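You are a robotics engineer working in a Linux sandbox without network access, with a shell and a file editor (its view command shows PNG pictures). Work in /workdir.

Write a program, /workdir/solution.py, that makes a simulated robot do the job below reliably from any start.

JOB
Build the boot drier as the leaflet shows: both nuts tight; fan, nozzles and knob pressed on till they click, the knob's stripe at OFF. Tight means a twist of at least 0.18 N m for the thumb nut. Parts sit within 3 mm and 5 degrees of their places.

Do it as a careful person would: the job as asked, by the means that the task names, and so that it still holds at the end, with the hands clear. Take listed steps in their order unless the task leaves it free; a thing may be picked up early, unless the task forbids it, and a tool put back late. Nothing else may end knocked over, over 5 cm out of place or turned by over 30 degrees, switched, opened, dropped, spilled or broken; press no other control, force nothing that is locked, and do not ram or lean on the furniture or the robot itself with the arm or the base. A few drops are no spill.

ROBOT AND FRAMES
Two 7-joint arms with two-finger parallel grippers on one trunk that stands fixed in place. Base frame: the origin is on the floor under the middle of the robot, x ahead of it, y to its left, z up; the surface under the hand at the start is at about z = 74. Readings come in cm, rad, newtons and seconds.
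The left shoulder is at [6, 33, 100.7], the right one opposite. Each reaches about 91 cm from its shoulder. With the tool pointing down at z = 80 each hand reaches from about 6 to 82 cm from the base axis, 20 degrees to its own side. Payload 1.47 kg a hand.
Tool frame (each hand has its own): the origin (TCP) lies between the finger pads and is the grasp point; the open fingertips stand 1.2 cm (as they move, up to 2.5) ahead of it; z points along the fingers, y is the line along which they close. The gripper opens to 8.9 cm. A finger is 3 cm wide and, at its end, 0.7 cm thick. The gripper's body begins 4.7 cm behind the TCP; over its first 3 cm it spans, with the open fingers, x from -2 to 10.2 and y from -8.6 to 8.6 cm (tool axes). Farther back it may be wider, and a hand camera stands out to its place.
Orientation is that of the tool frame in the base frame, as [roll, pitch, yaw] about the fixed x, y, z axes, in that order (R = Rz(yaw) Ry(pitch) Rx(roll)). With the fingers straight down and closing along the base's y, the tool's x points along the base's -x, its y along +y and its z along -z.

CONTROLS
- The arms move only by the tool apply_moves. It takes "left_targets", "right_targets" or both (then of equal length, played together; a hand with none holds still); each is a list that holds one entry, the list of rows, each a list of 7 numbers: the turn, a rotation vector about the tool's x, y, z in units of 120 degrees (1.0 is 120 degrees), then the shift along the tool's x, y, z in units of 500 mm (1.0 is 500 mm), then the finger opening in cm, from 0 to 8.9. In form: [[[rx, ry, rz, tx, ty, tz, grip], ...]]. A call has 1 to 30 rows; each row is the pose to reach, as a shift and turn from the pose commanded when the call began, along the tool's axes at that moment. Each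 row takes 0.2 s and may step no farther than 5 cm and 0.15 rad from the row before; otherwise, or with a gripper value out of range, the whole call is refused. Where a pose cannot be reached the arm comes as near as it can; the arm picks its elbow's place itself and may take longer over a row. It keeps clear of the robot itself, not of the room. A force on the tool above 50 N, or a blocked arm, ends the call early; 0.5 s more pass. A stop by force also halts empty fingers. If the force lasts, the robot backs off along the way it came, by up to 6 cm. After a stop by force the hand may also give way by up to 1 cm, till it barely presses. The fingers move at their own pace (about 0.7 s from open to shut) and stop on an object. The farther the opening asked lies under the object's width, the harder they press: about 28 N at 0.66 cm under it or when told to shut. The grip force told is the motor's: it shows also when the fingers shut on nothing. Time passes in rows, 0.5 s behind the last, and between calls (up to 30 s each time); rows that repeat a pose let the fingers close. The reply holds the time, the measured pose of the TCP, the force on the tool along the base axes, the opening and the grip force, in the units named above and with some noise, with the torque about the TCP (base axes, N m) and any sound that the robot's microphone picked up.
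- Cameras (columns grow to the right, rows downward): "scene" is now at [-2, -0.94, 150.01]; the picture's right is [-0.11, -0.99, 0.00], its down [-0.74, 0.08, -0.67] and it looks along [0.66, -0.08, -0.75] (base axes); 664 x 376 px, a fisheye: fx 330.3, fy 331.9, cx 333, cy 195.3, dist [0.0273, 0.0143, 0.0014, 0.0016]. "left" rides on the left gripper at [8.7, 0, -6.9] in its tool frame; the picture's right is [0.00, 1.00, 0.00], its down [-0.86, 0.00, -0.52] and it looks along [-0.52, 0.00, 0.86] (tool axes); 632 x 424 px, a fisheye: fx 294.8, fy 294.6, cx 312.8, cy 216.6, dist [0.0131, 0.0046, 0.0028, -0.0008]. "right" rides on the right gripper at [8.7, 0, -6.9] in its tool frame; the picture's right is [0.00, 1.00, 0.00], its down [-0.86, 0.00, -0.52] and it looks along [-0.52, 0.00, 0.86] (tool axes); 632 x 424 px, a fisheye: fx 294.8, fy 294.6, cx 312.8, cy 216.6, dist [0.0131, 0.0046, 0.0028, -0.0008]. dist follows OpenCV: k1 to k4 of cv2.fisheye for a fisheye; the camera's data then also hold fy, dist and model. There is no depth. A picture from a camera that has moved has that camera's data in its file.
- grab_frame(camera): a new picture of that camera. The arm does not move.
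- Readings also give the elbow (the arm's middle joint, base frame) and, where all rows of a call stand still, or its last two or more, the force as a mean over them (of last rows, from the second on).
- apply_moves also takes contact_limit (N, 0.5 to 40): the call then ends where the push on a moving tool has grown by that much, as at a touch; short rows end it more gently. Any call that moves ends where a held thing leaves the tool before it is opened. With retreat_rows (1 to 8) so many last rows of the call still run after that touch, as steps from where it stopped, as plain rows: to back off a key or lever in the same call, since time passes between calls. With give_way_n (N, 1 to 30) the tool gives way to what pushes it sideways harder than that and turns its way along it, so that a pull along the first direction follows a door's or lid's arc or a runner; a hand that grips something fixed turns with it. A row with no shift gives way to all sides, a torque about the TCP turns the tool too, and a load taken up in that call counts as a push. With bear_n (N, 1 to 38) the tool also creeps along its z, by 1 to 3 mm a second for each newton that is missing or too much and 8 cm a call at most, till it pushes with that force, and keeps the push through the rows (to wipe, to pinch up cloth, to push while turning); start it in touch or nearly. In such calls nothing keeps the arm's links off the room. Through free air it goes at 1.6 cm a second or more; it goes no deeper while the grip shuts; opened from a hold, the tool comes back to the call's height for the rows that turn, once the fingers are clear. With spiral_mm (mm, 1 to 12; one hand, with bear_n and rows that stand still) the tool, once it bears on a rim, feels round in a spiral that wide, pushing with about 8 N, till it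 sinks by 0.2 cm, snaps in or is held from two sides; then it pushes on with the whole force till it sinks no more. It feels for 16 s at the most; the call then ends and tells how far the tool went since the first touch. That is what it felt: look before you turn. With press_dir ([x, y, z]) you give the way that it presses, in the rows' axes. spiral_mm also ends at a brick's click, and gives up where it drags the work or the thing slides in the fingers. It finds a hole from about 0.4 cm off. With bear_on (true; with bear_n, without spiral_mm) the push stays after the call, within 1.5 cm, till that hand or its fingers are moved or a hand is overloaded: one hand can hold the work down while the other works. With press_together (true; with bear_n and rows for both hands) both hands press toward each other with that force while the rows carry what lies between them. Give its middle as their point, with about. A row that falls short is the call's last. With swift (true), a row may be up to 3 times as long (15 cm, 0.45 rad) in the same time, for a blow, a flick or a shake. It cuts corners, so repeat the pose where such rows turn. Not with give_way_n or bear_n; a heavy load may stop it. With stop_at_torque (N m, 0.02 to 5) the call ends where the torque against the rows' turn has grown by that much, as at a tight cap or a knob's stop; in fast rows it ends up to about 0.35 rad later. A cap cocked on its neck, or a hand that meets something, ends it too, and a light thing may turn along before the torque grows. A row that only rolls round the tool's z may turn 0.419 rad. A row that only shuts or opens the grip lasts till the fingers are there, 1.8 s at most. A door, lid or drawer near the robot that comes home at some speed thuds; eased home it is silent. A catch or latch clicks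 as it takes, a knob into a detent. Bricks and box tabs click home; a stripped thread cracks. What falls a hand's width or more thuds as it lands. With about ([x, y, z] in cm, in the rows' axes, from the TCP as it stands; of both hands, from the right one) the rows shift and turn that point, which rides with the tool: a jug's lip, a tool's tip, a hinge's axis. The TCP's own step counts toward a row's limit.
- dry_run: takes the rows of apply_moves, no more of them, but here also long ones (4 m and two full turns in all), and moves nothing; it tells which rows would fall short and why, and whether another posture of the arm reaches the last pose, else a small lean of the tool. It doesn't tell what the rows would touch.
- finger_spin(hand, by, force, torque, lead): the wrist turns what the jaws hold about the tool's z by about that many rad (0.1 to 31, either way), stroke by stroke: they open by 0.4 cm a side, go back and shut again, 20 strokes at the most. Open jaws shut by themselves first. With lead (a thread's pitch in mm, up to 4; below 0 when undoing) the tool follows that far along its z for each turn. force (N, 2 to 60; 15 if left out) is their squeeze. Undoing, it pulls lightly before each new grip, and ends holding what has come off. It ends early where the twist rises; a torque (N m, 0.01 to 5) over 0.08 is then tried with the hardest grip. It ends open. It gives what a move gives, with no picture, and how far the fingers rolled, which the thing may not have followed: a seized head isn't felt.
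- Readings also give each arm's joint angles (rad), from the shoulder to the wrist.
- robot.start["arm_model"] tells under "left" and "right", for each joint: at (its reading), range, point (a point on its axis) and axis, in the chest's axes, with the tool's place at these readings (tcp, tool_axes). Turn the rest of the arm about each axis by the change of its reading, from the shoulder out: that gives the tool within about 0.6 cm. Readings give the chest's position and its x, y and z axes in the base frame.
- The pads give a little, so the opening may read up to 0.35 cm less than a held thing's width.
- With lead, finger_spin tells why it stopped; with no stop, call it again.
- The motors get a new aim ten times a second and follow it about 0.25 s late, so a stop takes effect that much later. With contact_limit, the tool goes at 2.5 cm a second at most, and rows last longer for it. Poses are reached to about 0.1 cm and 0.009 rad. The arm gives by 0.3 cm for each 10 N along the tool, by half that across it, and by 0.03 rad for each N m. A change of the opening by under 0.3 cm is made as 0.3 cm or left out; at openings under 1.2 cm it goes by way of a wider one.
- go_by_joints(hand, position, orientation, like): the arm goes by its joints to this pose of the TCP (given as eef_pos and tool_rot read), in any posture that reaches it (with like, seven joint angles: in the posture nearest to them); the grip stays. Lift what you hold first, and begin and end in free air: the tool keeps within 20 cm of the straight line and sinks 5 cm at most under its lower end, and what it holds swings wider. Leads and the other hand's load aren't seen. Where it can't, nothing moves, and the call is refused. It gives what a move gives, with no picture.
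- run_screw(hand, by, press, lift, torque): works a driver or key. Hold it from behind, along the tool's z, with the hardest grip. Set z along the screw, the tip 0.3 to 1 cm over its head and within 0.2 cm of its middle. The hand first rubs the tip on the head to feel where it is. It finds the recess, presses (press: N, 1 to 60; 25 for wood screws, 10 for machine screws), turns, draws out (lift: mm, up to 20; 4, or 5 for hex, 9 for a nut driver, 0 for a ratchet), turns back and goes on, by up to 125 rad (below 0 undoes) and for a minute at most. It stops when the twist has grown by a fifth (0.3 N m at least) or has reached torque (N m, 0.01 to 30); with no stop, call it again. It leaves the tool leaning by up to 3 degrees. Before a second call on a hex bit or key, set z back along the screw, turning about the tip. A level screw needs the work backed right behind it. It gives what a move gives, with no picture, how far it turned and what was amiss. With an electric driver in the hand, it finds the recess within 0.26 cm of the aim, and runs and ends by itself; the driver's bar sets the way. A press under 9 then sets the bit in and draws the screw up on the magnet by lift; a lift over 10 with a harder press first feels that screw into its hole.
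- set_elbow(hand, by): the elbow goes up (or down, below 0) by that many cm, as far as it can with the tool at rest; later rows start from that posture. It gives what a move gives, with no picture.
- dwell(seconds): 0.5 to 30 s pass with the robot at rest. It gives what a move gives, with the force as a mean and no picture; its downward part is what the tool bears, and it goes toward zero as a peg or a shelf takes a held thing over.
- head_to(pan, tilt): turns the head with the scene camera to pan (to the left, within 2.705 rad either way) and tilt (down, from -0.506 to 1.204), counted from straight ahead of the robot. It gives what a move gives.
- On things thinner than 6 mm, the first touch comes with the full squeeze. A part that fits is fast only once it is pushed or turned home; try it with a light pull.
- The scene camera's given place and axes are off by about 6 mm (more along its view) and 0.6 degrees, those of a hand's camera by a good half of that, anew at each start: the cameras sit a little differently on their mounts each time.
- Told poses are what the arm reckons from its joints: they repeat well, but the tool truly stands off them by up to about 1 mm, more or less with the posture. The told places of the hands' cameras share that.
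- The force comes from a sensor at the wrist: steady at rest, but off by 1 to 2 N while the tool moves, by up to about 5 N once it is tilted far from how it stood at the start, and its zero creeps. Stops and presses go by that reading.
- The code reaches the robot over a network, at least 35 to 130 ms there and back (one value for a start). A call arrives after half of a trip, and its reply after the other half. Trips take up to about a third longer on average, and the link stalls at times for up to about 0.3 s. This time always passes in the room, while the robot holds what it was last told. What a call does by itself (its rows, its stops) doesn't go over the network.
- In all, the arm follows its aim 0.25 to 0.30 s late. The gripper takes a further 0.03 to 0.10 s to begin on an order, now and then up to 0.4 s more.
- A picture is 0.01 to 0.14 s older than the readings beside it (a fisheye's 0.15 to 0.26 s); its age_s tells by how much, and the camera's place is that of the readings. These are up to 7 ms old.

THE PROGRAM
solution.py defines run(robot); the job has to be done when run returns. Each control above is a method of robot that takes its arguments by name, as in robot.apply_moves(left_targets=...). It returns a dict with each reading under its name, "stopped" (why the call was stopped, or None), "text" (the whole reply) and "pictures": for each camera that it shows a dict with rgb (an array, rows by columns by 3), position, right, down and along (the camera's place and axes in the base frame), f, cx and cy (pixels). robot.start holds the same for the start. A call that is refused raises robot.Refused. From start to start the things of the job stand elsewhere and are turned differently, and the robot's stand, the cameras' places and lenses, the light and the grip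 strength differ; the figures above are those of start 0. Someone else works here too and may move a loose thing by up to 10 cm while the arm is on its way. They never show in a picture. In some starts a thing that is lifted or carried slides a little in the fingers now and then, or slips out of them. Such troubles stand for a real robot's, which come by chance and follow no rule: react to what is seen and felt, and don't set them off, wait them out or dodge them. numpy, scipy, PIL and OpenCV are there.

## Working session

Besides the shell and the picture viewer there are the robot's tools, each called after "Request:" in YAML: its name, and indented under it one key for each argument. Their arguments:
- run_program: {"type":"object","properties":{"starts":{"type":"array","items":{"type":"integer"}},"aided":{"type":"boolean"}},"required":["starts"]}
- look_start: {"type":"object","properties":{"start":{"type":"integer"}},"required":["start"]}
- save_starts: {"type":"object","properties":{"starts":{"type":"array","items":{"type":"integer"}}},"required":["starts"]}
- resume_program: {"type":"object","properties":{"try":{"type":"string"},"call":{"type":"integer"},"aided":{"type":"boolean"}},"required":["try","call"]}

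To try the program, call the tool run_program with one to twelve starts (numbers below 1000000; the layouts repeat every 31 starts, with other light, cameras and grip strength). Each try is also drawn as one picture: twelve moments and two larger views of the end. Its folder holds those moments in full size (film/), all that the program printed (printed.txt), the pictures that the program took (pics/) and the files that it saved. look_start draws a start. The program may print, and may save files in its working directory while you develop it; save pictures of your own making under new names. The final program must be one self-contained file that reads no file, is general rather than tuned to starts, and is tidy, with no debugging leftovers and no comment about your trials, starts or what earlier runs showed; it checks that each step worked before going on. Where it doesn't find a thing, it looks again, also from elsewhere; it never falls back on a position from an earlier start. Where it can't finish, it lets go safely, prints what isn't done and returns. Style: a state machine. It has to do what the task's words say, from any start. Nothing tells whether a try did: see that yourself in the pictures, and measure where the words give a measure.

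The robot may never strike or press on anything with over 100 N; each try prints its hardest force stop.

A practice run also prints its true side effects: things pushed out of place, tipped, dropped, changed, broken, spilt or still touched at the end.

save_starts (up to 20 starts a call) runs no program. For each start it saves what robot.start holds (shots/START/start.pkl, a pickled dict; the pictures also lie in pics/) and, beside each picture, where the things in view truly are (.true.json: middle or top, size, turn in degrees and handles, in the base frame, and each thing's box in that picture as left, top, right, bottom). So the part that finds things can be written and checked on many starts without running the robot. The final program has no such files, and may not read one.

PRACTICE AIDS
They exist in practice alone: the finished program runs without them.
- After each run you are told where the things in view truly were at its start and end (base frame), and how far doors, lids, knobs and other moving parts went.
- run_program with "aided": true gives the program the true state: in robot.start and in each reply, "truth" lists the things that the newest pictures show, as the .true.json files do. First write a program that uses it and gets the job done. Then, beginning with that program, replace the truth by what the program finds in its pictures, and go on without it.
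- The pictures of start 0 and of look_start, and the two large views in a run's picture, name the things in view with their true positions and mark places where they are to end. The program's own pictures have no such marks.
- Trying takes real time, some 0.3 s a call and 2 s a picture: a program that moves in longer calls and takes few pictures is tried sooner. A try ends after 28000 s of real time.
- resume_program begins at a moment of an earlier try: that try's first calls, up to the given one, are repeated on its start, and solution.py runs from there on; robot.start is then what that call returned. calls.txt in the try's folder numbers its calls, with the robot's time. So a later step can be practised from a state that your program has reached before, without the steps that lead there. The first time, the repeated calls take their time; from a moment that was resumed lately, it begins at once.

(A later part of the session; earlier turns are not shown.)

```bash
cd /workdir; cat src/20_view.py src/30_fit.py
```

```text
# ---------------------------------------------------------------- pictures

# log(R/G) and log(B/G) of each paint, from glare to shade, in a light that gives the table's wood WOOD_TINT.
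WOOD_TINT = np.array([0.306, -0.422])
TINTS = {WOOD: [(0.31, -0.44), (0.33, -0.52)], PALE: [(0.2, -0.25), (0.24, -0.31)],
         ORANGE: [(0.54, -0.45), (0.58, -0.8), (0.66, -1.2), (0.78, -1.7), (0.9, -2.4)],
         BRASS: [(0.08, -0.6), (0.22, -0.88), (0.28, -1.25), (0.3, -1.8)], TEAL: [(-0.33, -0.05), (-0.7, -0.02)],
         GREEN: [(-0.3, -0.32), (-0.6, -0.55)], GREY: [(0.0, 0.0), (0.06, -0.13)]}


def paint_tables():
    """The paint of each tint, how well a pixel's paint speaks for a surface's, and which pixels a surface may give."""
    grid = np.stack(np.meshgrid(*[np.arange(-128, 128) / 50] * 2, indexing="ij"), -1)
    gaps = [np.min([np.linalg.norm((grid - tint) * [2, 1], axis=-1) for tint in tints], 0) for tints in TINTS.values()]
    like = np.eye(len(PAINTS), dtype=np.float32)
    like[:, [WOOD, PALE]] = -1
    like[WHITE, [WOOD, PALE]] = -0.6, 0.25
    like[DARK, PALE] = 0
    like[[ORANGE, BRASS], GLOW] = 0.8
    like[TEAL, [GREEN, GREY, DARK]] = 0.7, 0.2, 0.4
    like[WHITE:NONE, WHITE:NONE] = [[1, 0.7, 0], [0.7, 1, 0.7], [-0.3, 0.7, 1]]
    like[[WOOD, NONE]] = 0
    accounts = like > 0.3
    accounts[NONE] = accounts[:, [GREY, DARK]] = accounts[[GREEN, ORANGE], BRASS] = accounts[DARK, WHITE] = True
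    return np.uint8(np.where(np.min(gaps, 0) < 1.1, np.take(list(TINTS), np.argmin(gaps, 0)), NONE)), like, accounts


PAINT_OF_TINT, LIKE, ACCOUNTS_FOR = paint_tables()


class View:
    """One picture of a hand camera. mount is the camera's pose on the tool, wood the table's colour in it."""

    def __init__(self, picture, tool, opening, mount, wood):
        self.tool, self.camera = tool, tool @ mount
        self.focal = np.array([picture["f"], picture["fy"]])
        self.centre = np.array([picture["cx"], picture["cy"]])
        self.lens = np.r_[picture["dist"][::-1], 1.0]
        self.rgb = picture["rgb"]
        self.size = np.array(self.rgb.shape[1::-1])
        self.blinds = [Thing("gripper", tool, gripper_shape(round(opening * 5) / 5))]
        soft = cv2.GaussianBlur(self.rgb.astype(np.float32), (0, 0), 0.8)
        shade = np.log((soft + 2) / np.float32(wood))
        tint = np.clip((shade[..., ::2] - shade[..., 1:2] + WOOD_TINT) * 50 + 128.5, 0, 255).astype(np.uint8)
        self.paints = PAINT_OF_TINT[tint[..., 0], tint[..., 1]]
        clipped = (soft[..., 0] > 243) & np.isin(self.paints, (WOOD, PALE, BRASS))
        self.paints[clipped] = np.where(shade[clipped, 2] - shade[clipped, 1] < -0.17, GLOW, PALE)
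        grey, light = self.paints == GREY, shade[..., 1]
        self.paints[grey & (light > 0.15)] = WHITE
        self.paints[(grey & (light < -0.3)) | (shade.max(2) < -1.7)] = DARK

    def smooth(self):
        return cv2.GaussianBlur(self.rgb.astype(np.float32), (0, 0), 0.6)

    def pixels(self, points):
        q = self.camera.into(points)
        r = np.sqrt(q[..., 0] ** 2 + q[..., 1] ** 2) + 1e-9
        t = np.minimum(np.arctan2(r, q[..., 2]), 1.6)
        return self.centre + q[..., :2] * self.focal * (t * np.polyval(self.lens, t * t) / r)[..., None]

    def cells(self, points):
        """The flat index of the pixel of each point; points outside of the picture get a border pixel."""
        uv = np.clip(self.pixels(points) + 0.5, 0, self.size - 1).astype(np.int32)
        return uv[..., 1] * self.size[0] + uv[..., 0]

    def rays(self, pixels):
        q = (np.asarray(pixels, float) - self.centre) / self.focal
        t = bent = np.linalg.norm(q, axis=-1, keepdims=True) + 1e-9
        for _ in range(5):
            t = bent / np.polyval(self.lens, t * t)
        return np.concatenate([np.sin(t) * q / bent, np.cos(t)], -1) @ self.camera.R.T

    def drawn(self, thing, border):
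        """A window of the picture around the thing, and in it the thing's paints on a ground of WOOD."""
        eye, outlines = thing.pose.into(self.camera.p), []
        for paint, points in sorted(thing.shape.pieces, key=lambda piece: -np.linalg.norm(piece[1].mean(0) - eye)):
            uv = self.pixels(thing.pose.out(points))
            uv = uv[(np.abs(uv - self.size / 2) < self.size / 2 + 40).all(1)]
            if len(uv):
                outlines.append((paint, cv2.convexHull(np.int32(16 * uv))))
        corners = np.concatenate([outline[:, 0] // 16 for _, outline in outlines] or [[(0, 0)]])
        low = np.clip(corners.min(0) - border, 0, self.size - 1)
        high = np.clip(corners.max(0) + border, low + 1, self.size)
        canvas = np.full((high - low)[::-1], WOOD, np.uint8)
        for paint, outline in outlines:
            cv2.fillConvexPoly(canvas, np.int32(outline - 16 * low), paint, shift=4)
        return np.s_[low[1]:high[1], low[0]:high[0]], canvas

    def shows(self, points, others=(), grow=0.15):
        """Which points lie in the picture, hidden neither by the gripper nor by the other things."""
        uv = self.pixels(points)
        seen = ((uv > 6) & (uv < self.size - 7)).all(1)
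        seen &= np.linalg.norm((uv - self.centre) / self.focal, axis=1) < 1.03
        for thing in [*self.blinds, *others]:
            seen[seen] = ~thing.hides(points[seen], self.camera.p, grow)
        return seen


def sample(image, uv, how=cv2.INTER_LINEAR):
    """The image at an (n, m) table of pixel places."""
    uv = uv.astype(np.float32)
    return cv2.remap(image, uv[..., 0], uv[..., 1], how, borderMode=cv2.BORDER_REPLICATE)


def edge_evidence(view, thing, others, reach):
    """For each visible edge point of the thing: how its picture moves with it, and the edges seen across it."""
    points, along, outward, paint = thing.shape.edges(thing.pose.into(view.camera.p))
    points = thing.pose.out(points)
    seen = view.shows(points, others)
    if seen.sum() < 6:
        return None
    points, paint = points[seen], paint[seen]
    uv = view.pixels(points)
    slope = np.moveaxis(view.pixels(points + 0.01 * np.eye(3)[:, None]) - uv, 0, 2) / 0.01
    tangent, out = ((slope @ (way[seen] @ thing.pose.R.T)[..., None])[..., 0] for way in (along, outward))
    tangent = unit(tangent)
    normal = tangent[:, ::-1] * [1, -1]
    outline = (normal * out).sum(1, keepdims=True)
    normal = np.where(outline < 0, -normal, normal)
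    offsets = np.arange(-reach - 2, reach + 2.1, 0.5)
    line = uv[:, None] + offsets[:, None] * normal[:, None]
    colours = sum(sample(view.smooth, line + k * tangent[:, None]) for k in (-1.2, 0, 1.2)) / 3
    step = np.linalg.norm(colours[:, 2:] - colours[:, :-2], axis=2) / np.sqrt(colours[:, 1:-1].mean(2) / 100 + 0.1)
    step = ndimage.gaussian_filter1d(step, 0.8, axis=1)
    a, b, c = step[:, :-2], step[:, 1:-1], step[:, 2:]
    peak = (b > a) & (b >= c)
    place = np.where(peak, offsets[2:-2] + 0.25 * (a - c) / np.minimum(a - 2 * b + c, -1e-6), 0)
    own = np.clip(1.5 * LIKE[paint[:, None], sample(view.paints, line, cv2.INTER_NEAREST)], 0, 1)
    own = np.pad(ndimage.uniform_filter1d(own, 3, axis=1), ((0, 0), (2, 2)), "edge")
    hint = np.where((outline != 0) & (paint[:, None] != WOOD), (0.15 + 0.85 * own[:, :-8]) * (1 - 0.6 * own[:, 8:]), 1)
    return points, (normal[..., None] * slope).sum(1), place, peak * hint * (b ** 2 / (b ** 2 + 64)) ** 2


def fit(views, thing, slack, others=(), widths=(3, 1.5, 1, 0.7), axes=np.eye(3)):
    """Moves the thing till its edges lie on those in the views; returns the share of its edges that was found.

    slack is how far it may shift along and turn about the axes, widths how many pixels off an edge is
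    still taken, round by round. Each of several views may be a little off as well.
    """
    first, pivot = thing.pose, thing.middle
    wobble = [0.05] * 3 + [0.0015] * 3 if len(views) > 1 else [1e-5] * 6
    prior = np.diag(1 / np.r_[slack, wobble * len(views)] ** 2)
    total, support = np.zeros(len(prior)), 0.0
    for width in widths:
        table = []
        for k, view in enumerate(views):
            evidence = edge_evidence(view, thing, others, int(3 * width + 2))
            if evidence is not None:
                points, push, place, strength = evidence
                J = np.zeros((len(points), len(prior)))
                J[:, :6] = np.hstack([push @ axes, np.cross(points - thing.middle, push) @ axes])
                J[:, 6 + 6 * k:12 + 6 * k] = np.hstack([push, np.cross(points - view.camera.p, push)])
                table.append((J, place + (J[:, :6] @ total[:6])[:, None], strength))
        if not table:
            return 0.0
        J, place, strength = map(np.concatenate, zip(*table))
        for _ in range(6):
            match = strength * np.exp(-0.5 * ((place - (J @ total)[:, None]) / width) ** 2)
            found = match.sum(1)
            weight = 0.3 * found / (found + 0.15) / max(1.0, width)
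            wanted = (match * place).sum(1) / (found + 1e-9)
            total = np.linalg.solve(J.T @ (J * weight[:, None]) + prior, J.T @ (weight * wanted))
        support = float(np.mean(found / (found + 0.15)))
        R = turn(axes @ total[3:6]) @ first.R
        thing.pose = Pose(pivot + axes @ total[:3] - R @ thing.shape.middle, R)
    return support


def calibrate(shots):
    """A hand camera's true pose on the tool, from its open fingers' outline, and the table's colour in its pictures."""
    told = joined([tool.inverse() @ Pose(p["position"], turn(turn_vector(np.transpose([p["right"], p["down"], p["along"]]))))
                   for p, tool, _ in shots])
    mount = Pose(told.p.mean(0), Rotation.from_matrix(told.R.copy()).mean().as_matrix())
    pixels = np.array([picture["rgb"] for picture, _, _ in shots])
    spots = pixels[:, ::4, ::4].reshape(-1, 3) + 2.0
    tint = np.log(spots[:, ::2] / spots[:, 1:2])
    centre = WOOD_TINT
    for reach in (0.2, 0.12, 0.08, 0.08):
        wooden = (np.abs(tint - centre).max(1) < reach) & (spots[:, 1] > 40) & (spots[:, 0] < 245)
        centre = np.median(tint[wooden], 0)
    wood = np.median(spots[wooden, 1]) * np.exp([centre[0], 0, centre[1]])
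    view = View({**shots[0][0], "rgb": np.median(pixels, 0)}, Pose(), WIDE, mount, wood)
    view.blinds = []
    fingers = Thing("fingers", Pose(), FingerOutline(np.mean([opening for _, _, opening in shots]), mount.p))
    view.smooth /= 6
    support = fit([view], fingers, [0.22, 0.22, 0.42, 0.004, 0.004, 0.004], (), (14, 10, 7, 5, 3, 2, 1, 0.7), mount.R)
    return (fingers.pose.inverse() @ mount if support > 0.4 else mount), wood
```

```bash
cd /workdir; cat src/40_find.py src/50_kin.py
```

```text
# ---------------------------------------------------------------- finding things

UPRIGHT, ON_SIDE, ON_END, UPSIDE_DOWN = turn([[0, 0, 0], [0, np.pi / 2, 0], [np.pi / 2, 0, 0], [np.pi, 0, 0]])
ROUND_RESTS = [UPRIGHT, ON_SIDE, UPSIDE_DOWN]
TUMBLES = Rotation.from_euler("yz", [(np.arccos(0.95 - k / 10), 2.4 * k) for k in range(20)]).as_matrix()

# The paints that each kind shows, large and plain kinds first, and the ways it can rest on a level top.
COLOURS = {"base": [TEAL, WHITE], "covered base": [TEAL, WHITE, DARK], "cover": [DARK], "long tube": [TEAL, DARK],
           "fan": [ORANGE], "filter": [GREEN, DARK], "nozzle": [ORANGE], "short tube": [WHITE, DARK], "nut": [BRASS],
           "knob": [DARK]}
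RESTS = {**dict.fromkeys(COLOURS, ROUND_RESTS), **dict.fromkeys([*BASES, "cover"], [UPRIGHT]),
         "filter": [UPRIGHT, ON_SIDE, ON_END]}


def swollen(mask, by):
    return cv2.dilate(np.uint8(mask), cv2.getStructuringElement(cv2.MORPH_ELLIPSE, (2 * by + 1,) * 2)) > 0


def lattice(low, high, pitch):
    return np.stack(np.meshgrid(*[np.arange(a, b + 1e-6, pitch) for a, b in zip(low, high)], indexing="ij"), -1)


def flipped(thing, R=UPSIDE_DOWN):
    return thing.at(thing.pose @ Pose(thing.shape.middle, R) @ Pose(-thing.shape.middle))


def alike(a, b, within=0.6):
    """Whether two things of a kind lie the same way in the same place."""
    same_end = a.kind == "filter" or a.pose.z @ b.pose.z > 0.9
    return same_end and max(a.distance(b.skin).max(), b.distance(a.skin).max()) < within


def overlap(a, b):
    """Whether two things are of a kind and take up much the same room."""
    return a.kind == b.kind and np.mean(b.distance(a.skin) < 0.3) > 0.25


def best_views(views, thing, others=(), n=6):
    """The views that show most of the thing, near and unhidden."""
    points = thing.pose.out(thing.shape.probes[0][:40] + thing.shape.middle)
    worth = [view.shows(points, others).mean() / np.linalg.norm(view.camera.p - thing.middle) for view in views]
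    return [views[k] for k in np.argsort(worth)[::-1][:n] if worth[k] > 0.3 * max(worth)]


def settle(thing):
    """Lays a thing that seems to rest on a level top exactly onto it; tells whether it did."""
    up = thing.pose.R[2]
    for rest in RESTS[thing.kind]:
        if thing.kind == "filter":
            wanted = rest[2] * (1 if rest[2] @ up > 0 else -1)
        else:
            wanted = unit(up * [1, 1, 0] + 1e-9) if rest is ON_SIDE else rest[2]
        if angle_between(up, wanted) < 0.015 + 0.16 / thing.shape.radius:
            R = thing.pose.R @ turn_onto(wanted, up)
            pose = Pose(thing.middle - R @ thing.shape.middle, R)
            gaps = LEVELS[:1 if thing.kind in BASES else 3] - pose.out(thing.shape.points)[:, 2].min()
            gap = gaps[np.abs(gaps).argmin()]
            if abs(gap) < 0.35 or thing.kind in BASES:
                thing.pose = pose.shifted(gap * UP)
                return True
    return False


def turn_to_stripe(views, knob):
    """Turns the knob about its axis till its stripe runs along the thin light streak on its top."""
    angles, lanes = circle(180), lattice((-1.0, -0.4, 2), (-0.2, 0.4, 2), 0.4).reshape(-1, 3)
    streaks = knob.pose.out(level(0 * UP, angles).out(lanes))
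    facing = [view for view in views if unit(view.camera.p - knob.middle) @ knob.pose.z > 0.25]
    if facing:
        light = sum(sample(np.log(view.smooth[..., 1] + 10), view.pixels(streaks)) for view in facing)
        ridge = ndimage.gaussian_filter1d(light @ np.where(lanes[:, 1] ** 2 < 0.01, 2, -1), 3, mode="wrap")
        stripe = Thing("stripe", knob.pose @ level(0 * UP, angles[ridge.argmax()]))
        fit(facing, stripe, [0.1, 0.1, 0.003, 0.003, 0.003, 0.1], (), (2, 1.5, 1.5, 1, 1, 0.7), knob.pose.R)
        knob.pose = knob.pose @ level(0 * UP, (knob.pose.inverse() @ stripe.pose).yaw)


class Ground:
    """The table's top as a map of 1 cm cells: where it is, and how high the unknown things on it may stand."""

    LOW = np.array([10.0, -90.0, TABLE])
    CELLS = lattice(LOW, (120, 90, TABLE), 1.0)[:, :, 0]

    def __init__(self, wood):
        parts, _ = ndimage.label(ndimage.binary_opening(wood, iterations=2))
        large = (parts > 0) & (np.bincount(parts.flat)[parts] > 200)
        outline = cv2.convexHull(np.argwhere(large).astype(np.int32)[:, ::-1])
        self.bare, self.top = wood, cv2.fillConvexPoly(np.zeros(wood.shape, np.uint8), outline, 1) > 0
        self.inland = ndimage.distance_transform_edt(np.pad(self.top, 1))[1:-1, 1:-1]
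        self.height = np.full(wood.shape, TABLE)

    def note_clutter(self, strange):
        """Takes the wide patches of what isn't table or part for things that rise steeply from their rims."""
        strange = strange & np.maximum.accumulate(self.inland > 1, axis=0)
        wide = ndimage.binary_dilation(ndimage.distance_transform_edt(strange) > 3.5, iterations=12, mask=strange)
        depth = ndimage.distance_transform_edt(ndimage.binary_dilation(wide))
        self.height = TABLE + np.where(depth > 0, np.minimum(2 + 1.8 * depth, 30), 0)

    def read(self, layer, points):
        cells = np.clip(points[..., :2] - self.LOW[:2] + 0.5, 0, np.subtract(layer.shape, 1)).astype(int)
        return layer[cells[..., 0], cells[..., 1]]


# A thing that may be there: its worth is the trust in its edges and its place times the likeness of its paints.
Find = collections.namedtuple("Find", "worth trust thing")
WORTH = operator.attrgetter("worth")


class Search:
    """Finds things by their paints in several views. What is accounted for is painted out, so it isn't found again."""

    def __init__(self, views, hints=(), ghosts=(), ground=None):
        self.views, self.maps, self.known = views, [view.paints.copy() for view in views], []
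        self.hints, self.ghosts = hints, ghosts  # things that were seen before, and those of them that weren't there
        for view, paints in zip(views, self.maps):
            rows, columns = np.ogrid[:paints.shape[0], :paints.shape[1]]
            paints[np.hypot(columns - view.centre[0], rows - view.centre[1]) > 1.05 * view.focal[0]] = NONE
            paints[[0, -1]] = paints[:, [0, -1]] = NONE
            for thing in view.blinds:
                self.paint_out(view, paints, thing, 7)
        self.wood = self.counts(Ground.CELLS)[..., [WOOD, PALE]].sum(-1)
        self.ground = ground or Ground(self.wood > 0.55)

    def ignore_clutter(self):
        """Once base and cover are accounted for, what else is wide is no part: the floor, the leaflet, a cloth."""
        clear = np.min([thing.distance(Ground.CELLS) for thing in self.known if thing.kind not in BOARDS], 0) > 3
        self.ground.note_clutter((self.wood < 0.2) & clear & (self.counts(Ground.CELLS)[..., ORANGE] < 0.5))
        for view, paints in zip(self.views, self.maps):
            for group, widest in (([WHITE, GREY], 150), ([DARK], 100), ([BRASS], 30)):
                _, blobs, sizes, _ = cv2.connectedComponentsWithStats(np.uint8(np.isin(paints, group)))
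                wide = sizes[:, cv2.CC_STAT_AREA] * ((view.camera.p[2] - TABLE) / view.focal[0]) ** 2 > widest
                paints[wide[blobs] & (blobs > 0)] = NONE

    @staticmethod
    def paint_out(view, paints, thing, margin=3):
        window, canvas = view.drawn(thing, margin)
        for paint in {paint for paint, _ in thing.shape.pieces}:
            paints[window][swollen(canvas == paint, margin) & ACCOUNTS_FOR[paint, paints[window]]] = NONE

    def likeness(self, thing):
        """How well the thing's paints fill its outlines in the views and end there; less if it is sunk in or afloat."""
        gain, area = 0.0, 1.0
        for view, paints in zip(self.views, self.maps):
            window, canvas = view.drawn(thing, 8)
            inside, seen = canvas != WOOD, paints[window]
            beyond = seen[swollen(inside, 7) & ~swollen(inside, 1)]
            gain += np.maximum(LIKE[canvas[inside], seen[inside]], -0.3).sum()
            area += np.where(seen[inside] == NONE, 0.4, 1).sum() + np.isin(beyond, COLOURS[thing.kind]).sum()
        skin = thing.skin
        raised = skin + np.maximum(TABLE + 0.45 - skin[:, 2:], 0) * UP
        gaps = np.min([skin[:, 2] - TABLE] + [other.distance(raised) for other in self.known], 0)
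        return max(gain, 0) / area * np.mean(gaps > -0.3) * (1 if gaps.min() < 1 or skin[:, 2].min() < LEVELS[-1] + 0.3 else 0.5)

    def accept(self, thing):
        self.known.append(thing)
        for view, paints in zip(self.views, self.maps) if thing.kind not in BOARDS else ():
            self.paint_out(view, paints, thing)

    def counts(self, points):
        """For each point, the share of the views that show each paint there."""
        points = points.astype(np.float32)
        seen = np.stack([paints.take(view.cells(points)) for view, paints in zip(self.views, self.maps)])
        counts = np.stack([(seen == paint).sum(0, np.uint8) for paint in range(NONE)], -1)
        return counts / (counts.sum(-1, keepdims=True, dtype=np.float32) + 1)

    def seeds(self, kind, n, near):
        """Places where the views agree on a spot of one of the kind's paints, n at most for each."""
        size = {"cover": 4, "base": 2, "covered base": 2, "fan": 1.3}.get(kind, 0.6)
        corners = self.ground.CELLS[self.ground.top]
        if near:
            corners = np.r_[near.middle[:2], TABLE] + np.outer((-1, 1), 1 - UP) * (11 + near.shape.radius)
        grid = lattice(corners.min(0) + (-2, 0, 0.8), corners.max(0) + (0, 0, 4 if size > 1.5 else 16), 1.0)
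        counts, found = self.counts(grid), []
        taken = self.ground.read(swollen(np.maximum.accumulate(self.ground.height) > TABLE, 1) | ~swollen(self.ground.top, 1), grid)
        taken |= np.hypot(grid[..., 0] - 6, np.abs(grid[..., 1]) - 33) > 86
        for thing in self.known:
            close = np.abs(grid - thing.middle).max(-1) < thing.shape.radius
            taken[close] |= thing.distance(grid[close]) < 0.3 * (thing.kind not in BOARDS)
        for paint in COLOURS[kind][:1 + (kind == "short tube")]:
            votes = np.maximum(counts @ LIKE[paint, :NONE], 0) ** 2
            votes = ndimage.gaussian_filter(votes, (size, size, 0.5)) - 0.8 * ndimage.gaussian_filter(votes, (4 * size, 4 * size, 0.5))
            votes[taken] = 0
            least = max(0.02, 0.15 * votes.max())
            for _ in range(n):
                if votes.max() > least:
                    found.append(grid[np.unravel_index(votes.argmax(), votes.shape)])
                    votes[np.linalg.norm((grid - found[-1])[..., :2], axis=-1) < max(2.5, 0.5 * SHAPES[kind].radius)] = 0
        return found

    def guesses(self, kind, seed):
        """Poses near the seed that suit the paints: the best for each way of resting, and the best of any tilt."""
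        shape, flat = SHAPES[kind], len(RESTS[kind]) == 1
        points, weights = shape.probes
        pitch, reach = np.clip(shape.radius / 11, 0.3, 0.8), 1.7 * shape.radius + 2
        low = np.array([seed[0] - reach, seed[1] - reach, TABLE - 1.5])
        high = np.array([seed[0] + reach, seed[1] + reach, seed[2] + (8 if flat else reach)])
        grid = lattice(low, high, pitch)
        votes = self.counts(grid) @ np.max([LIKE[COLOURS[kind][0]], *np.minimum(LIKE[COLOURS[kind]], 0.7)], 0)[:NONE]
        votes[grid[..., 2] < TABLE - 0.8] = -0.5

        def worth(poses):
            cells = np.clip((poses.out(points) - low) / pitch + 0.5, 0, np.subtract(votes.shape[:3], 1)).astype(int)
            found = votes[cells[..., 0], cells[..., 1], cells[..., 2]]
            return np.maximum(found, np.where(weights > 0, -1, 0)) @ weights

        found = []
        for rest in RESTS[kind] + [None] * (not flat):
            R = turn(CHANCE.normal(size=(1200, 3)) * 3) if rest is None else level(0 * UP, CHANCE.uniform(0, 7, 1200)).R @ rest
            places = seed - np.einsum("nij,nj->ni", R, CHANCE.choice(shape.skin, 1200) - shape.middle) + CHANCE.normal(size=(1200, 3)) / 2
            if rest is not None:
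                lowest = ((shape.points - shape.middle) @ rest[2]).min()
                places[:, 2] = CHANCE.choice(LEVELS[:1 if kind in BASES else 3], 1200) - lowest
            poses = Pose(places, R)
            for step in (0.3, 0.2, 0.12, 0.08, 0.05, 0.03):
                poses = poses[np.argsort(-worth(poses))[:15].repeat(20)]
                shift, spin = CHANCE.normal(size=(2, 300, 3)) * step * (np.arange(300) % 20 > 0)[:, None]
                if rest is not None:
                    shift, spin = shift * (1 - UP), spin * UP
                poses = Pose(poses.p + shift * shape.radius * 0.6, turn(spin) @ poses.R)
            thing = Thing(kind, poses[worth(poses).argmax()] @ Pose(-shape.middle))
            if kind in BASES:
                return [flipped(thing, turn(yaw * UP)) for yaw in circle(4)]
            ways = [thing, flipped(thing)] if RESTS[kind] is ROUND_RESTS else [thing]
            lifts = [0] if rest is None else LEVELS - thing.skin[:, 2].min()
            found += [way.at(way.pose.shifted(lift * UP)) for way in ways for lift in lifts]
        return found

    def refined(self, thing, tilt):
        """The thing fitted to its edges with so much freedom to tilt, as a Find."""
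        thing = thing.at(thing.pose)
        views = best_views(self.views, thing, self.known)
        wide = (6, 4) if thing.shape.radius > 10 else ()
        if thing.kind == "knob":
            fit(views, thing, [1, 1, 2 * tilt, tilt, tilt, 0.25], self.known, (3, 2))
            turn_to_stripe(views, thing)
        support = fit(views, thing, [1, 1, 2 * tilt, tilt, tilt, 0.25], self.known, wide + (3, 2, 1.5, 1, 0.7))
        trust = np.interp(support, (0.2, 0.42, 0.8), (0, 0.65, 0.9))
        trust *= 1 + settle(thing) * (0.1 if thing.pose.z[2] > 0.9 else 0.05)
        trust *= 1 if self.ground.read(self.ground.top, thing.middle) else 0.5
        trust *= 1.3 if any(overlap(thing, hint) for hint in self.hints) else 1
        trust *= not any(overlap(thing, ghost) for ghost in self.ghosts)
        return Find(trust * self.likeness(thing), trust, thing)

    def find(self, kind, n, near=None):
        """Up to n more things of a kind, on the whole table or near to where one was."""
        seeds = self.seeds(kind, 2, near) + [near.middle] if near else self.seeds(kind, n + 3, None)
        guesses = [guess for seed in seeds for guess in self.guesses(kind, seed)]
        guesses += [hint for hint in self.hints if hint.kind == kind] + ([flipped(near)] if near else [])
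        guesses = sorted([Find(self.likeness(guess), 1, guess) for guess in guesses], key=WORTH)
        found, fitted, tried = [], [], []
        while len(found) < n and (guesses or fitted):
            while guesses and guesses[-1].worth > max([0.12] + [0.8 * find.worth for find in fitted]):
                thing = guesses.pop().thing
                if not any(alike(thing, other) for other in tried):
                    tried.append(thing)
                    fitted += [self.refined(thing, 1e-3)] + [self.refined(thing, 0.25)] * (kind not in BASES)
            if max(map(WORTH, fitted), default=0) < 0.15:
                break
            if near and near.shape.radius < 3.5:
                fitted += [self.refined(flipped(max(fitted, key=WORTH).thing, R), 0.25) for R in TUMBLES]
            found.append(max(fitted, key=WORTH).thing)
            self.accept(found[-1])
            if len(found) < n:
                guesses, fitted = (self.rest_of(finds, found[-1]) for finds in (guesses, fitted))
        return found

    def rest_of(self, finds, taken):
        """The finds that are left when a thing is taken, at their new worth."""
        finds = [find for find in finds if find.worth > 0.1 and not overlap(find.thing, taken)]
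        return sorted([Find(trust * self.likeness(thing), trust, thing) if np.linalg.norm(thing.middle - taken.middle) < 12
                       else Find(worth, trust, thing) for worth, trust, thing in finds], key=WORTH)

    def find_boards(self):
        """The two boards that the parts come on: oblongs of darker wood, about square to the table."""
        plane, slopes = lattice(Ground.LOW + 0.9 * UP, (120, 90, TABLE + 0.9), 0.5)[:, :, 0], []
        for view, paints in zip(self.views, self.maps):
            cells = view.cells(plane)
            light = np.ma.array(np.log(view.smooth[..., 0].take(cells) + 2), mask=paints.take(cells) > PALE)
            slopes.append(np.ma.stack([np.ma.diff(light, axis=axis, append=0) for axis in (0, 1)]))
        slopes = np.ma.stack(slopes).mean(0).filled(0).clip(-0.1, 0.1)
        dip = ndimage.gaussian_filter(sum(np.diff(slopes[axis], axis=axis, prepend=0) for axis in (0, 1)), 1)
        yaws, patch, votes = np.linspace(-0.2, 0.2, 11), lattice((-21, -21, 0.5), (21, 21, 0.5), 0.5)[:, :, 0], []
        for kind in BOARDS:
            masks = [np.float64(Thing(kind, level(0 * UP, yaw)).distance(patch) < 0) for yaw in yaws]
            votes.append(np.stack([cv2.filter2D(dip, -1, mask) for mask in masks], -1))
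        pairs = votes[0].max(2) + np.roll(ndimage.maximum_filter(votes[1].max(2), 21), -2 * BOARDS["cover board"], 1)
        first, found = plane[np.unravel_index(pairs.argmax(), pairs.shape)], []
        for (kind, y), own in zip(BOARDS.items(), votes):
            astray = np.linalg.norm(plane - first - (0, y, 0), axis=2)[..., None] + 15 * np.abs(yaws)
            *cell, k = np.unravel_index((own * np.maximum(1 - astray / 15, 0)).argmax(), own.shape)
            found.append(Thing(kind, level(plane[tuple(cell)] - 0.9 * UP, yaws[k])))
            views = best_views(self.views, found[-1], self.known, 4)
            fit(views, found[-1], [1, 1, 1e-3, 1e-4, 1e-4, 0.05], self.known, (5, 3, 2, 1))
        self.known += found
        return found
# ---------------------------------------------------------------- the arms

class Kinematics:
    """Forward and inverse kinematics of one arm, for many poses at once."""

    def __init__(self, model, chest, chest_axes):
        C = np.array(chest_axes, float).T
        points = np.array(model["point"], float) @ C.T + chest
        axes = unit(np.array(model["axis"], float) @ C.T)
        tcp = C @ np.array(model["tcp"], float) + chest
        tool = Rotation.from_matrix(C @ np.array(model["tool_axes"], float).T).as_matrix()
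        for j in range(6, -1, -1):
            R = turn(-model["at"][j] * axes[j])
            points[j + 1:] = (points[j + 1:] - points[j]) @ R.T + points[j]
            axes[j + 1:] = axes[j + 1:] @ R.T
            tcp, tool = R @ (tcp - points[j]) + points[j], R @ tool
        self.points, self.axes, self.tcp, self.tool = points, axes, tcp, tool
        self.cross = np.cross(np.eye(3)[None], axes[:, None])
        self.low, self.high = np.array(model["range"], float).T

    def forward(self, q):
        """Tool position and axes, and each joint's point and axis, for q of shape (n, 7)."""
        R = np.broadcast_to(np.eye(3), (len(q), 3, 3))
        at, points, axes = np.broadcast_to(self.points[0], (len(q), 3)), [], []
        for j in range(7):
            points.append(at)
            axes.append(R @ self.axes[j])
            K = self.cross[j]
            R = R @ (np.eye(3) + np.sin(q[:, j, None, None]) * K + (1 - np.cos(q[:, j, None, None])) * (K @ K))
            at = at + R @ ((self.points[j + 1] if j < 6 else self.tcp) - self.points[j])
        return at, R @ self.tool, np.stack(points, 1), np.stack(axes, 1)

    def pose(self, q):
        return Pose(*self.forward(q)[:2])

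    def track(self, q, poses, steps, ease=0.0):
        """Joint angles near q for the poses, and whether each was reached; ease draws them away from their limits."""
        for k in range(steps + 1):
            at, axes_now, points, axes = self.forward(q)
            error = np.hstack([(poses.p - at) / 25, turn_vector(poses.R @ axes_now.transpose(0, 2, 1))])
            if k == steps:
                return q, np.abs(error).max(1) < 0.004
            J = np.concatenate([np.cross(axes, at[:, None] - points) / 25, axes], 2).transpose(0, 2, 1)
            inverse = J.transpose(0, 2, 1) @ np.linalg.inv(J @ J.transpose(0, 2, 1) + 0.002 * np.eye(6))
            step = (inverse @ error[..., None])[..., 0]
            if ease and k < steps - 6:
                pull = 2 * (np.maximum(self.low + 0.5 - q, 0) - np.maximum(q - self.high + 0.5, 0))
                pull[:, 2] -= 0.6 * q[:, 2]
                step += ease * (pull - (inverse @ (J @ pull[..., None]))[..., 0])
            step *= np.minimum(1, 0.5 / (np.abs(step).max(1, keepdims=True) + 1e-9))
            q = np.clip(q + step, self.low + 0.05, self.high - 0.05)

    def solve(self, poses):
        """An elbow-up posture for each pose, and whether it reaches it."""
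        out = poses.backed(20).p - self.points[0]
        q = np.tile([0, 0.35, 0, 1.5, 0, 1.3, 0.0], (len(poses), 1))
        ahead = self.forward(q[:1])[0][0] - self.points[0]
        q[:, 0] = self.axes[0][2] * (np.arctan2(out[:, 1], out[:, 0]) - np.arctan2(ahead[1], ahead[0]))
        _, now, _, axes = self.forward(q)
        x = (turn_onto(poses.z, now[:, :, 2]) @ poses.R)[:, :, 0]
        q[:, 6] = np.arctan2((np.cross(now[:, :, 0], x) * axes[:, 6]).sum(1), (now[:, :, 0] * x).sum(1))
        return self.track(np.clip(q, self.low + 0.1, self.high - 0.1), poses, 24, 0.6)

    def strain(self, q):
        """What speaks against postures: joints near their limits, an elbow or a wrist that is nearly straight."""
        spare = np.minimum(q - self.low, self.high - q) - np.where(q > 0, (0, 0, 0, 0.25, 0, 0.5, 0), (0, 0, 0, 0, 0, 0.25, 0))
        strain = 8 * np.exp(-spare / 0.15).sum(1) + 4 * np.exp((0.62 - q[:, 3]) / 0.15) + np.exp(-np.abs(q[:, 5]) / 0.15)
        return np.where((spare.min(1) > 0.1) & (q[:, 3] > 0.62), strain + q ** 2 @ (0, 0, 1, 0, 0.05, 0, 0.03), np.inf)
```

```bash
cd /workdir; cat src/55_holds.py src/60_site.py
```

```text
# ---------------------------------------------------------------- ways to hold the parts

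DOWN = turn([0, np.pi, 0])  # the tool's axes with the fingers straight down
PLAY = 1.2  # how much wider than a part the fingers open for it
NUT, NUT_GRIP = 2.54, 0.55 + tip_ahead(2.54)  # a nut's width, and the height of the TCP over a nut that is turned
END_ON = {"nozzle": (45, 60), **dict.fromkeys(LENGTH, (-30, -15, 0))}  # tilts at which the camera sees a held part end-on
BACK = 5.5  # how far the fingers stand back from a part before and after holding it


@functools.lru_cache(maxsize=None)
def gripper_balls(opening):
    """Balls (x, y, z, radius) that enclose fingers, body, camera and wrist with some margin."""
    finger = [(x, y, 0, 0.12) for x in np.linspace(-1.5, 1.5, 5) for y in (0, 0.76)]
    finger += [(x, 0.38 + 0.04 * k, -0.5 - 0.7 * k, 0.5 + 0.05 * k) for x in (-1.1, -0.4, 0.4, 1.1) for k in range(6)]
    finger += [(x, 0.8, z, 1.15) for x in (-0.7, 0.7) for z in (-5, -6.5)]
    finger += [(0, 1.9, -5.1, 1.3), (0, 1.9, -6.6, 1.3), (0, 3.4, -6.6, 1.5), (0, 3.4, -7.8, 1.5)]
    finger = np.add(finger, (0, opening / 2, tip_ahead(opening), 0))
    body = [(0, y, -7, 3.3) for y in (-3.2, 0, 3.2)] + [(0, y, z, 4.8) for y in (-2, 2) for z in (-11, -14)]
    body += [(-4.6, 0, -10, 2.8), (6.3, 0, -10, 2.4), (9, 0, -8, 2.8)] + [(0, 0, z, 5.3) for z in (-19, -24, -29)]
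    return np.vstack([finger, finger * (1, -1, 1, 1), body])


# The tool's pose in the part's frame, the part's width there and the opening of the fingers before and after.
Hold = collections.namedtuple("Hold", "cost tool width opening")


def pinches(cost, width, point, tilts, depth, frame=UPRIGHT):
    """Holds that close along the frame's y on a point that the tips pass by depth, tilted by so many degrees."""
    point = point * UP if np.isscalar(point) else point
    return [Hold(cost, Pose(point, frame @ turn([0, tilt, 0]) @ DOWN).backed(tip_ahead(width) - depth), width, width + PLAY)
            for tilt in np.radians(tilts)]


def plain_holds(kind):
    any_tilt, slight = range(-165, 181, 15), (0, -12, 12, -24, 24)
    across, lengthwise, both_ways = turn(np.pi / 2 * UP), np.roll(np.eye(3), 1, axis=0), turn(np.outer(circle(2), UP))
    if kind == "nozzle":
        ways = [(0, 2.8, any_tilt, 1.2), (0.4, 2.8, any_tilt, 0.7), (0.6, 2.8, (-135, -60, -45, 45, 60, 135), 0.25),
                (2.5, 1.9, (-105, -90, -75, 75, 90, 105), 0.4)]
        sides = [pinches(cost + 1.2 * (tilt in END_ON[kind]), 3.6, height, [tilt], depth)
                 for cost, height, tilts, depth in ways for tilt in tilts]
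        ends = [pinches(2 - depth, 4.8, 2.4, [0], depth, lengthwise @ way) for way in both_ways for depth in (1.1, 0.6)]
        return sum(sides + ends, [])
    if kind in LENGTH:
        ways = [(0, LENGTH[kind] - 3, 1.5), (0.6, LENGTH[kind] - 3, 0.4), (0.6, LENGTH[kind] / 2 + 0.5, 0.8)]
        return [hold for (cost, height, depth), tilt in itertools.product(ways, any_tilt)
                for hold in pinches(cost + 0.8 * (tilt in END_ON[kind]), 2.78, height, [tilt], depth)]
    if kind == "fan":
        return pinches(0, 1.78, 2.7, [0], 0.7) + pinches(0.6, 1.78, 3, slight[1:], 0.35) + pinches(3, 7.3, 1.2, any_tilt, 0.6)
    if kind == "nut":
        return pinches(0, NUT, 1.0, any_tilt, 0.45) + pinches(1.5, NUT, 1.0, any_tilt, 0.2)
    if kind == "knob":
        return [hold for way in turn(np.outer(circle(18), UP)) for hold in pinches(0, 2.68, 1.3, any_tilt, 0.4, way)]
    if kind == "filter":
        faces = [pinches(abs(y) * 0.6, 1.4, (0, y, 3.5), range(-60, 61, 15), 0.7, across) for y in (0, -3.5, 3.5)]
        edges = [pinches(2 - 2 * bite + abs(tilt), 4.45, (0, y, 2.225), [np.degrees(tilt)],
                         (bite - 1.5 * abs(np.sin(tilt))) / np.cos(tilt), lengthwise)
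                 for y, bite, tilt in itertools.product((-4.5, 4.5), (0.45, 0.2), np.radians(range(-45, 46, 15)))]
        return sum(faces + edges, [])
    if kind == "base":
        return [hold for side, way in itertools.product((-1, 1), both_ways) for hold in
                pinches(0, 0.4, (0, 7.3 * side, 4.9), slight, 0.6, way)
                + pinches(0.5, 0.4, (11.3 * side, -4, 4.9), slight, 0.6, across @ way)]
    handle = 1.6 + RIM * (kind in BASES)
    return [hold for way in both_ways for hold in pinches(0, 1.3, handle, [0], 0.8, way)
            + pinches(0.5, 1.3, handle, slight[1:], 0.35, way) + pinches(1.5, 4.2, handle, slight, 0.35, across @ way)]


@functools.lru_cache(maxsize=None)
def holds_of(kind, cramped=False):
    """The ways to hold a part; for a cramped place also those at the pads' sides and with the fingers barely open."""
    offsets = (0, -0.6, 0.6, -1.1, 1.1)[:5 if cramped else 3 if kind in ("nut", "knob") else 1]
    holds = [Hold(cost + 2 * abs(offset) + 2 * less, tool @ Pose((offset, 0, 0)), width, opening - less)
             for cost, tool, width, opening in plain_holds(kind) for offset in offsets for less in (0, 0.6)[:1 + cramped]]
    return [hold for hold in holds if (SHAPES[kind].distance(hold.tool.out(gripper_balls(hold.opening)[:, :3]))
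                                       > gripper_balls(hold.opening)[:, 3] - 0.1).all()]


def twins_of(kind):
    """The moves that leave a part as it was."""
    if kind == "filter":
        return Pose(SHAPES[kind].middle, turn(np.pi * np.eye(4, 3, -1))) @ Pose(-SHAPES[kind].middle)
    return level(0 * UP, circle(1 if kind in (*BASES, "knob") else 2 if kind == "cover" else 24))
# ---------------------------------------------------------------- the job and how far it has come

# places: where the parts sit on the base; entry: how far a part goes in from where it meets what takes it;
# touch: the force at which it counts as held up on its way in; push: the force that seats it; feel: how wide, in mm,
# it is moved about to find its way in; clicks: whether it snaps home; rest: how far above its place it is let go.
Step = collections.namedtuple("Step", "places entry touch push feel clicks rest", defaults=(3.5, False, 0.0))
TUBE_TOPS = [(*at, DECK + LENGTH[kind] - SPIGOT) for kind, sockets in zip(LENGTH, (BACK_SOCKETS, FRONT_SOCKETS))
             for at in sockets]
LEAFLET = {
    "fan": Step([(0, 0, 1.8)], 0.9, 3, 25, clicks=True),
    "filter": Step([(x, 0, 0.9) for x in SLOTS], 4.7, 7, 8),
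    "cover": Step([(0, 0, RIM)], 2.0, 4, 8),
    "nut": Step([(*at, DECK) for at in STUDS], 0.85, 6, 6, rest=0.7),
    "knob": Step([(*TIMER, 3.95)], 1.1, 3, 25, clicks=True),
    "long tube": Step([(*at, DECK) for at in BACK_SOCKETS], 2.5, 4, 10, feel=5.5),
    "short tube": Step([(*at, DECK) for at in FRONT_SOCKETS], 2.5, 4, 10, feel=4),
    "nozzle": Step(TUBE_TOPS, 1.3, 3, 25, clicks=True),
}


class Seat(Thing):
    """A part at its place in the drier; it rides with the base. A nut fills its seat before it is made fast."""

    def __init__(self, kind, base, place):
        self.kind, self.shape, self.base, self.place = kind, SHAPES[kind], base, Pose(place)
        self.filled = self.fast = False

    @property
    def pose(self):
        return self.base.pose @ self.place

    @property
    def done(self):
        return self.filled and self.fast


class Site:
    """What is known of the table: its top, the boards, the base with its seats, and the loose parts."""

    def __init__(self):
        self.ground, self.boards, self.loose = Ground(np.ones(Ground.CELLS.shape[:2], bool)), [], []
        self.ghosts = []  # what looked like a part from afar, but not from close by
        self.base = Thing("base", Pose())
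        self.seats = [Seat(kind, self.base, place) for kind, step in LEAFLET.items() for place in step.places]

    def open_seats(self):
        """The seats that can be seen; the cover, once on, counts as a piece of the base."""
        hidden = ("fan", "filter", "cover") if self.base.kind == "covered base" else ()
        return [seat for seat in self.seats if seat.kind not in hidden]

    def drier(self):
        """The base and what shows of the parts in it."""
        return [self.base] + [seat for seat in self.open_seats() if seat.filled]

    def things(self, *but):
        return [thing for thing in self.boards + self.drier() + self.loose if thing not in but]

    def next_seats(self):
        """The seats that the leaflet's next step has still to fill."""
        left = [seat for seat in self.seats if not seat.done]
        return [seat for seat in left if seat.kind == left[0].kind]

    def fill(self, seat, part):
        self.loose.remove(part)
        seat.filled, seat.fast = True, seat.kind != "nut"
        if seat.kind == "cover":
            self.base.kind, self.base.shape = "covered base", SHAPES["covered base"]

    def take_stock(self, views):
        """Finds the base, what is still in it, the boards and the loose parts anew; tells whether it found the base."""
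        search = Search(views, self.things() if self.boards else (), self.ghosts)
        found = search.find(self.base.kind, 1)
        if not found:
            return False
        self.base.pose, self.loose = found[0].pose, []
        for seat in self.open_seats():
            if (seat.filled or seat.fast) and COLOURS[seat.kind][0] not in (WHITE, DARK):
                seat.filled = search.likeness(seat) > 0.15
            if seat.filled:
                search.accept(seat)
        for kind in [kind for kind in COLOURS if kind in LEAFLET]:
            wanted = sum(seat.kind == kind and not seat.filled for seat in self.seats)
            found = search.find(kind, wanted) if wanted else []
            self.loose += found
            if len(found) < wanted:
                self.ghosts = [ghost for ghost in self.ghosts if ghost.kind != kind]
            if kind == "cover":
                search.ignore_clutter()
                self.ground, self.boards = search.ground, search.find_boards()
        return True

    def find_again(self, part, views):
        """Updates a loose part's pose from close views; tells whether they show it."""
        search = Search(views, [part], (), self.ground)
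        for other in self.things(part):
            search.accept(other)
        found = search.find(part.kind, 1, part)
        if found:
            part.pose = found[0].pose
        else:
            self.ghosts.append(part)
        return bool(found)

    def gap(self, thing, others):
        return min([other.distance(thing.skin).min() for other in others], default=np.inf)

    def room(self, points, things):
        """How far points are from the table, from what is unknown on it and from the things; exact up to 11 cm."""
        room = points[..., 2] - self.ground.read(self.ground.height, points)
        for thing in things:
            skin = thing.skin
            near = ((points > skin.min(0) - 11) & (points < skin.max(0) + 11)).all(-1)
            room[near] = np.minimum(room[near], thing.distance(points[near]))
        return room

    def overhung(self, thing, but):
        """Whether a loose part lies in the way straight up from the thing."""
        path = thing.skin + np.multiply.outer((1.0, 3.0, 6.0), UP)[:, None]
        return any(other.distance(path).min() < -0.15 for other in self.loose if other is not but)

    def spots(self, part, n):
        """The part at free and level places, n for each way of resting, each with what speaks against the place."""
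        ground, shape, found = self.ground, part.shape, []
        others = [thing for thing in self.things(part) if thing not in self.boards]
        cells = ground.CELLS[(ground.inland > 4) & ground.bare]
        cells = cells[(cells[:, 0] < 68) & (np.abs(cells[:, 1]) < 56)]
        outline = shape.points[CHANCE.choice(len(shape.points), 80)] - shape.middle
        for rest, risk in zip(RESTS[part.kind], (0, 2, 3)):
            places = CHANCE.choice(cells, 600)
            places[self.room(places + 0.5 * UP, self.boards) < 0, 2] = LEVELS[1]
            poses = Pose(places - ((shape.points - shape.middle) @ rest[2]).min() * UP,
                         level(0 * UP, CHANCE.uniform(0, 7, 600)).R @ rest)
            foot = poses.out(outline)
            foot += CHANCE.uniform(0.3, 1.8, (len(outline), 1)) * unit((foot - places[:, None]) * (1 - UP))
            foot[..., 2] = places[:, 2:] + 0.3
            even = (np.abs(self.room(foot, self.boards) - 0.3) < 0.05) & (ground.read(ground.inland, foot) > 2)
            even = even.all(1) & (ground.read(ground.bare, foot).mean(1) > 0.8)
            room = np.min([other.distance(foot + 2 * UP).min(1) for other in others], 0)
            against = risk + 6 * np.exp(-room / 3) + np.linalg.norm(places - (48, 0.7 * part.middle[1], TABLE), axis=1) / 25
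            against += 5 * np.exp(-ground.read(ground.inland, places) / (2 + shape.radius))
            against[~even | (room < 2)] = np.inf
            for k in np.argsort(against + CHANCE.uniform(0, 0.5, 600))[:n]:
                drop = CHANCE.choice((0, 0.6)) * (shape.radius < 2.5)
                if against[k] < np.inf:
                    found.append((part.at((poses[k] @ Pose(-shape.middle)).shifted(drop * UP)), against[k] + 2 * drop))
        return found
```

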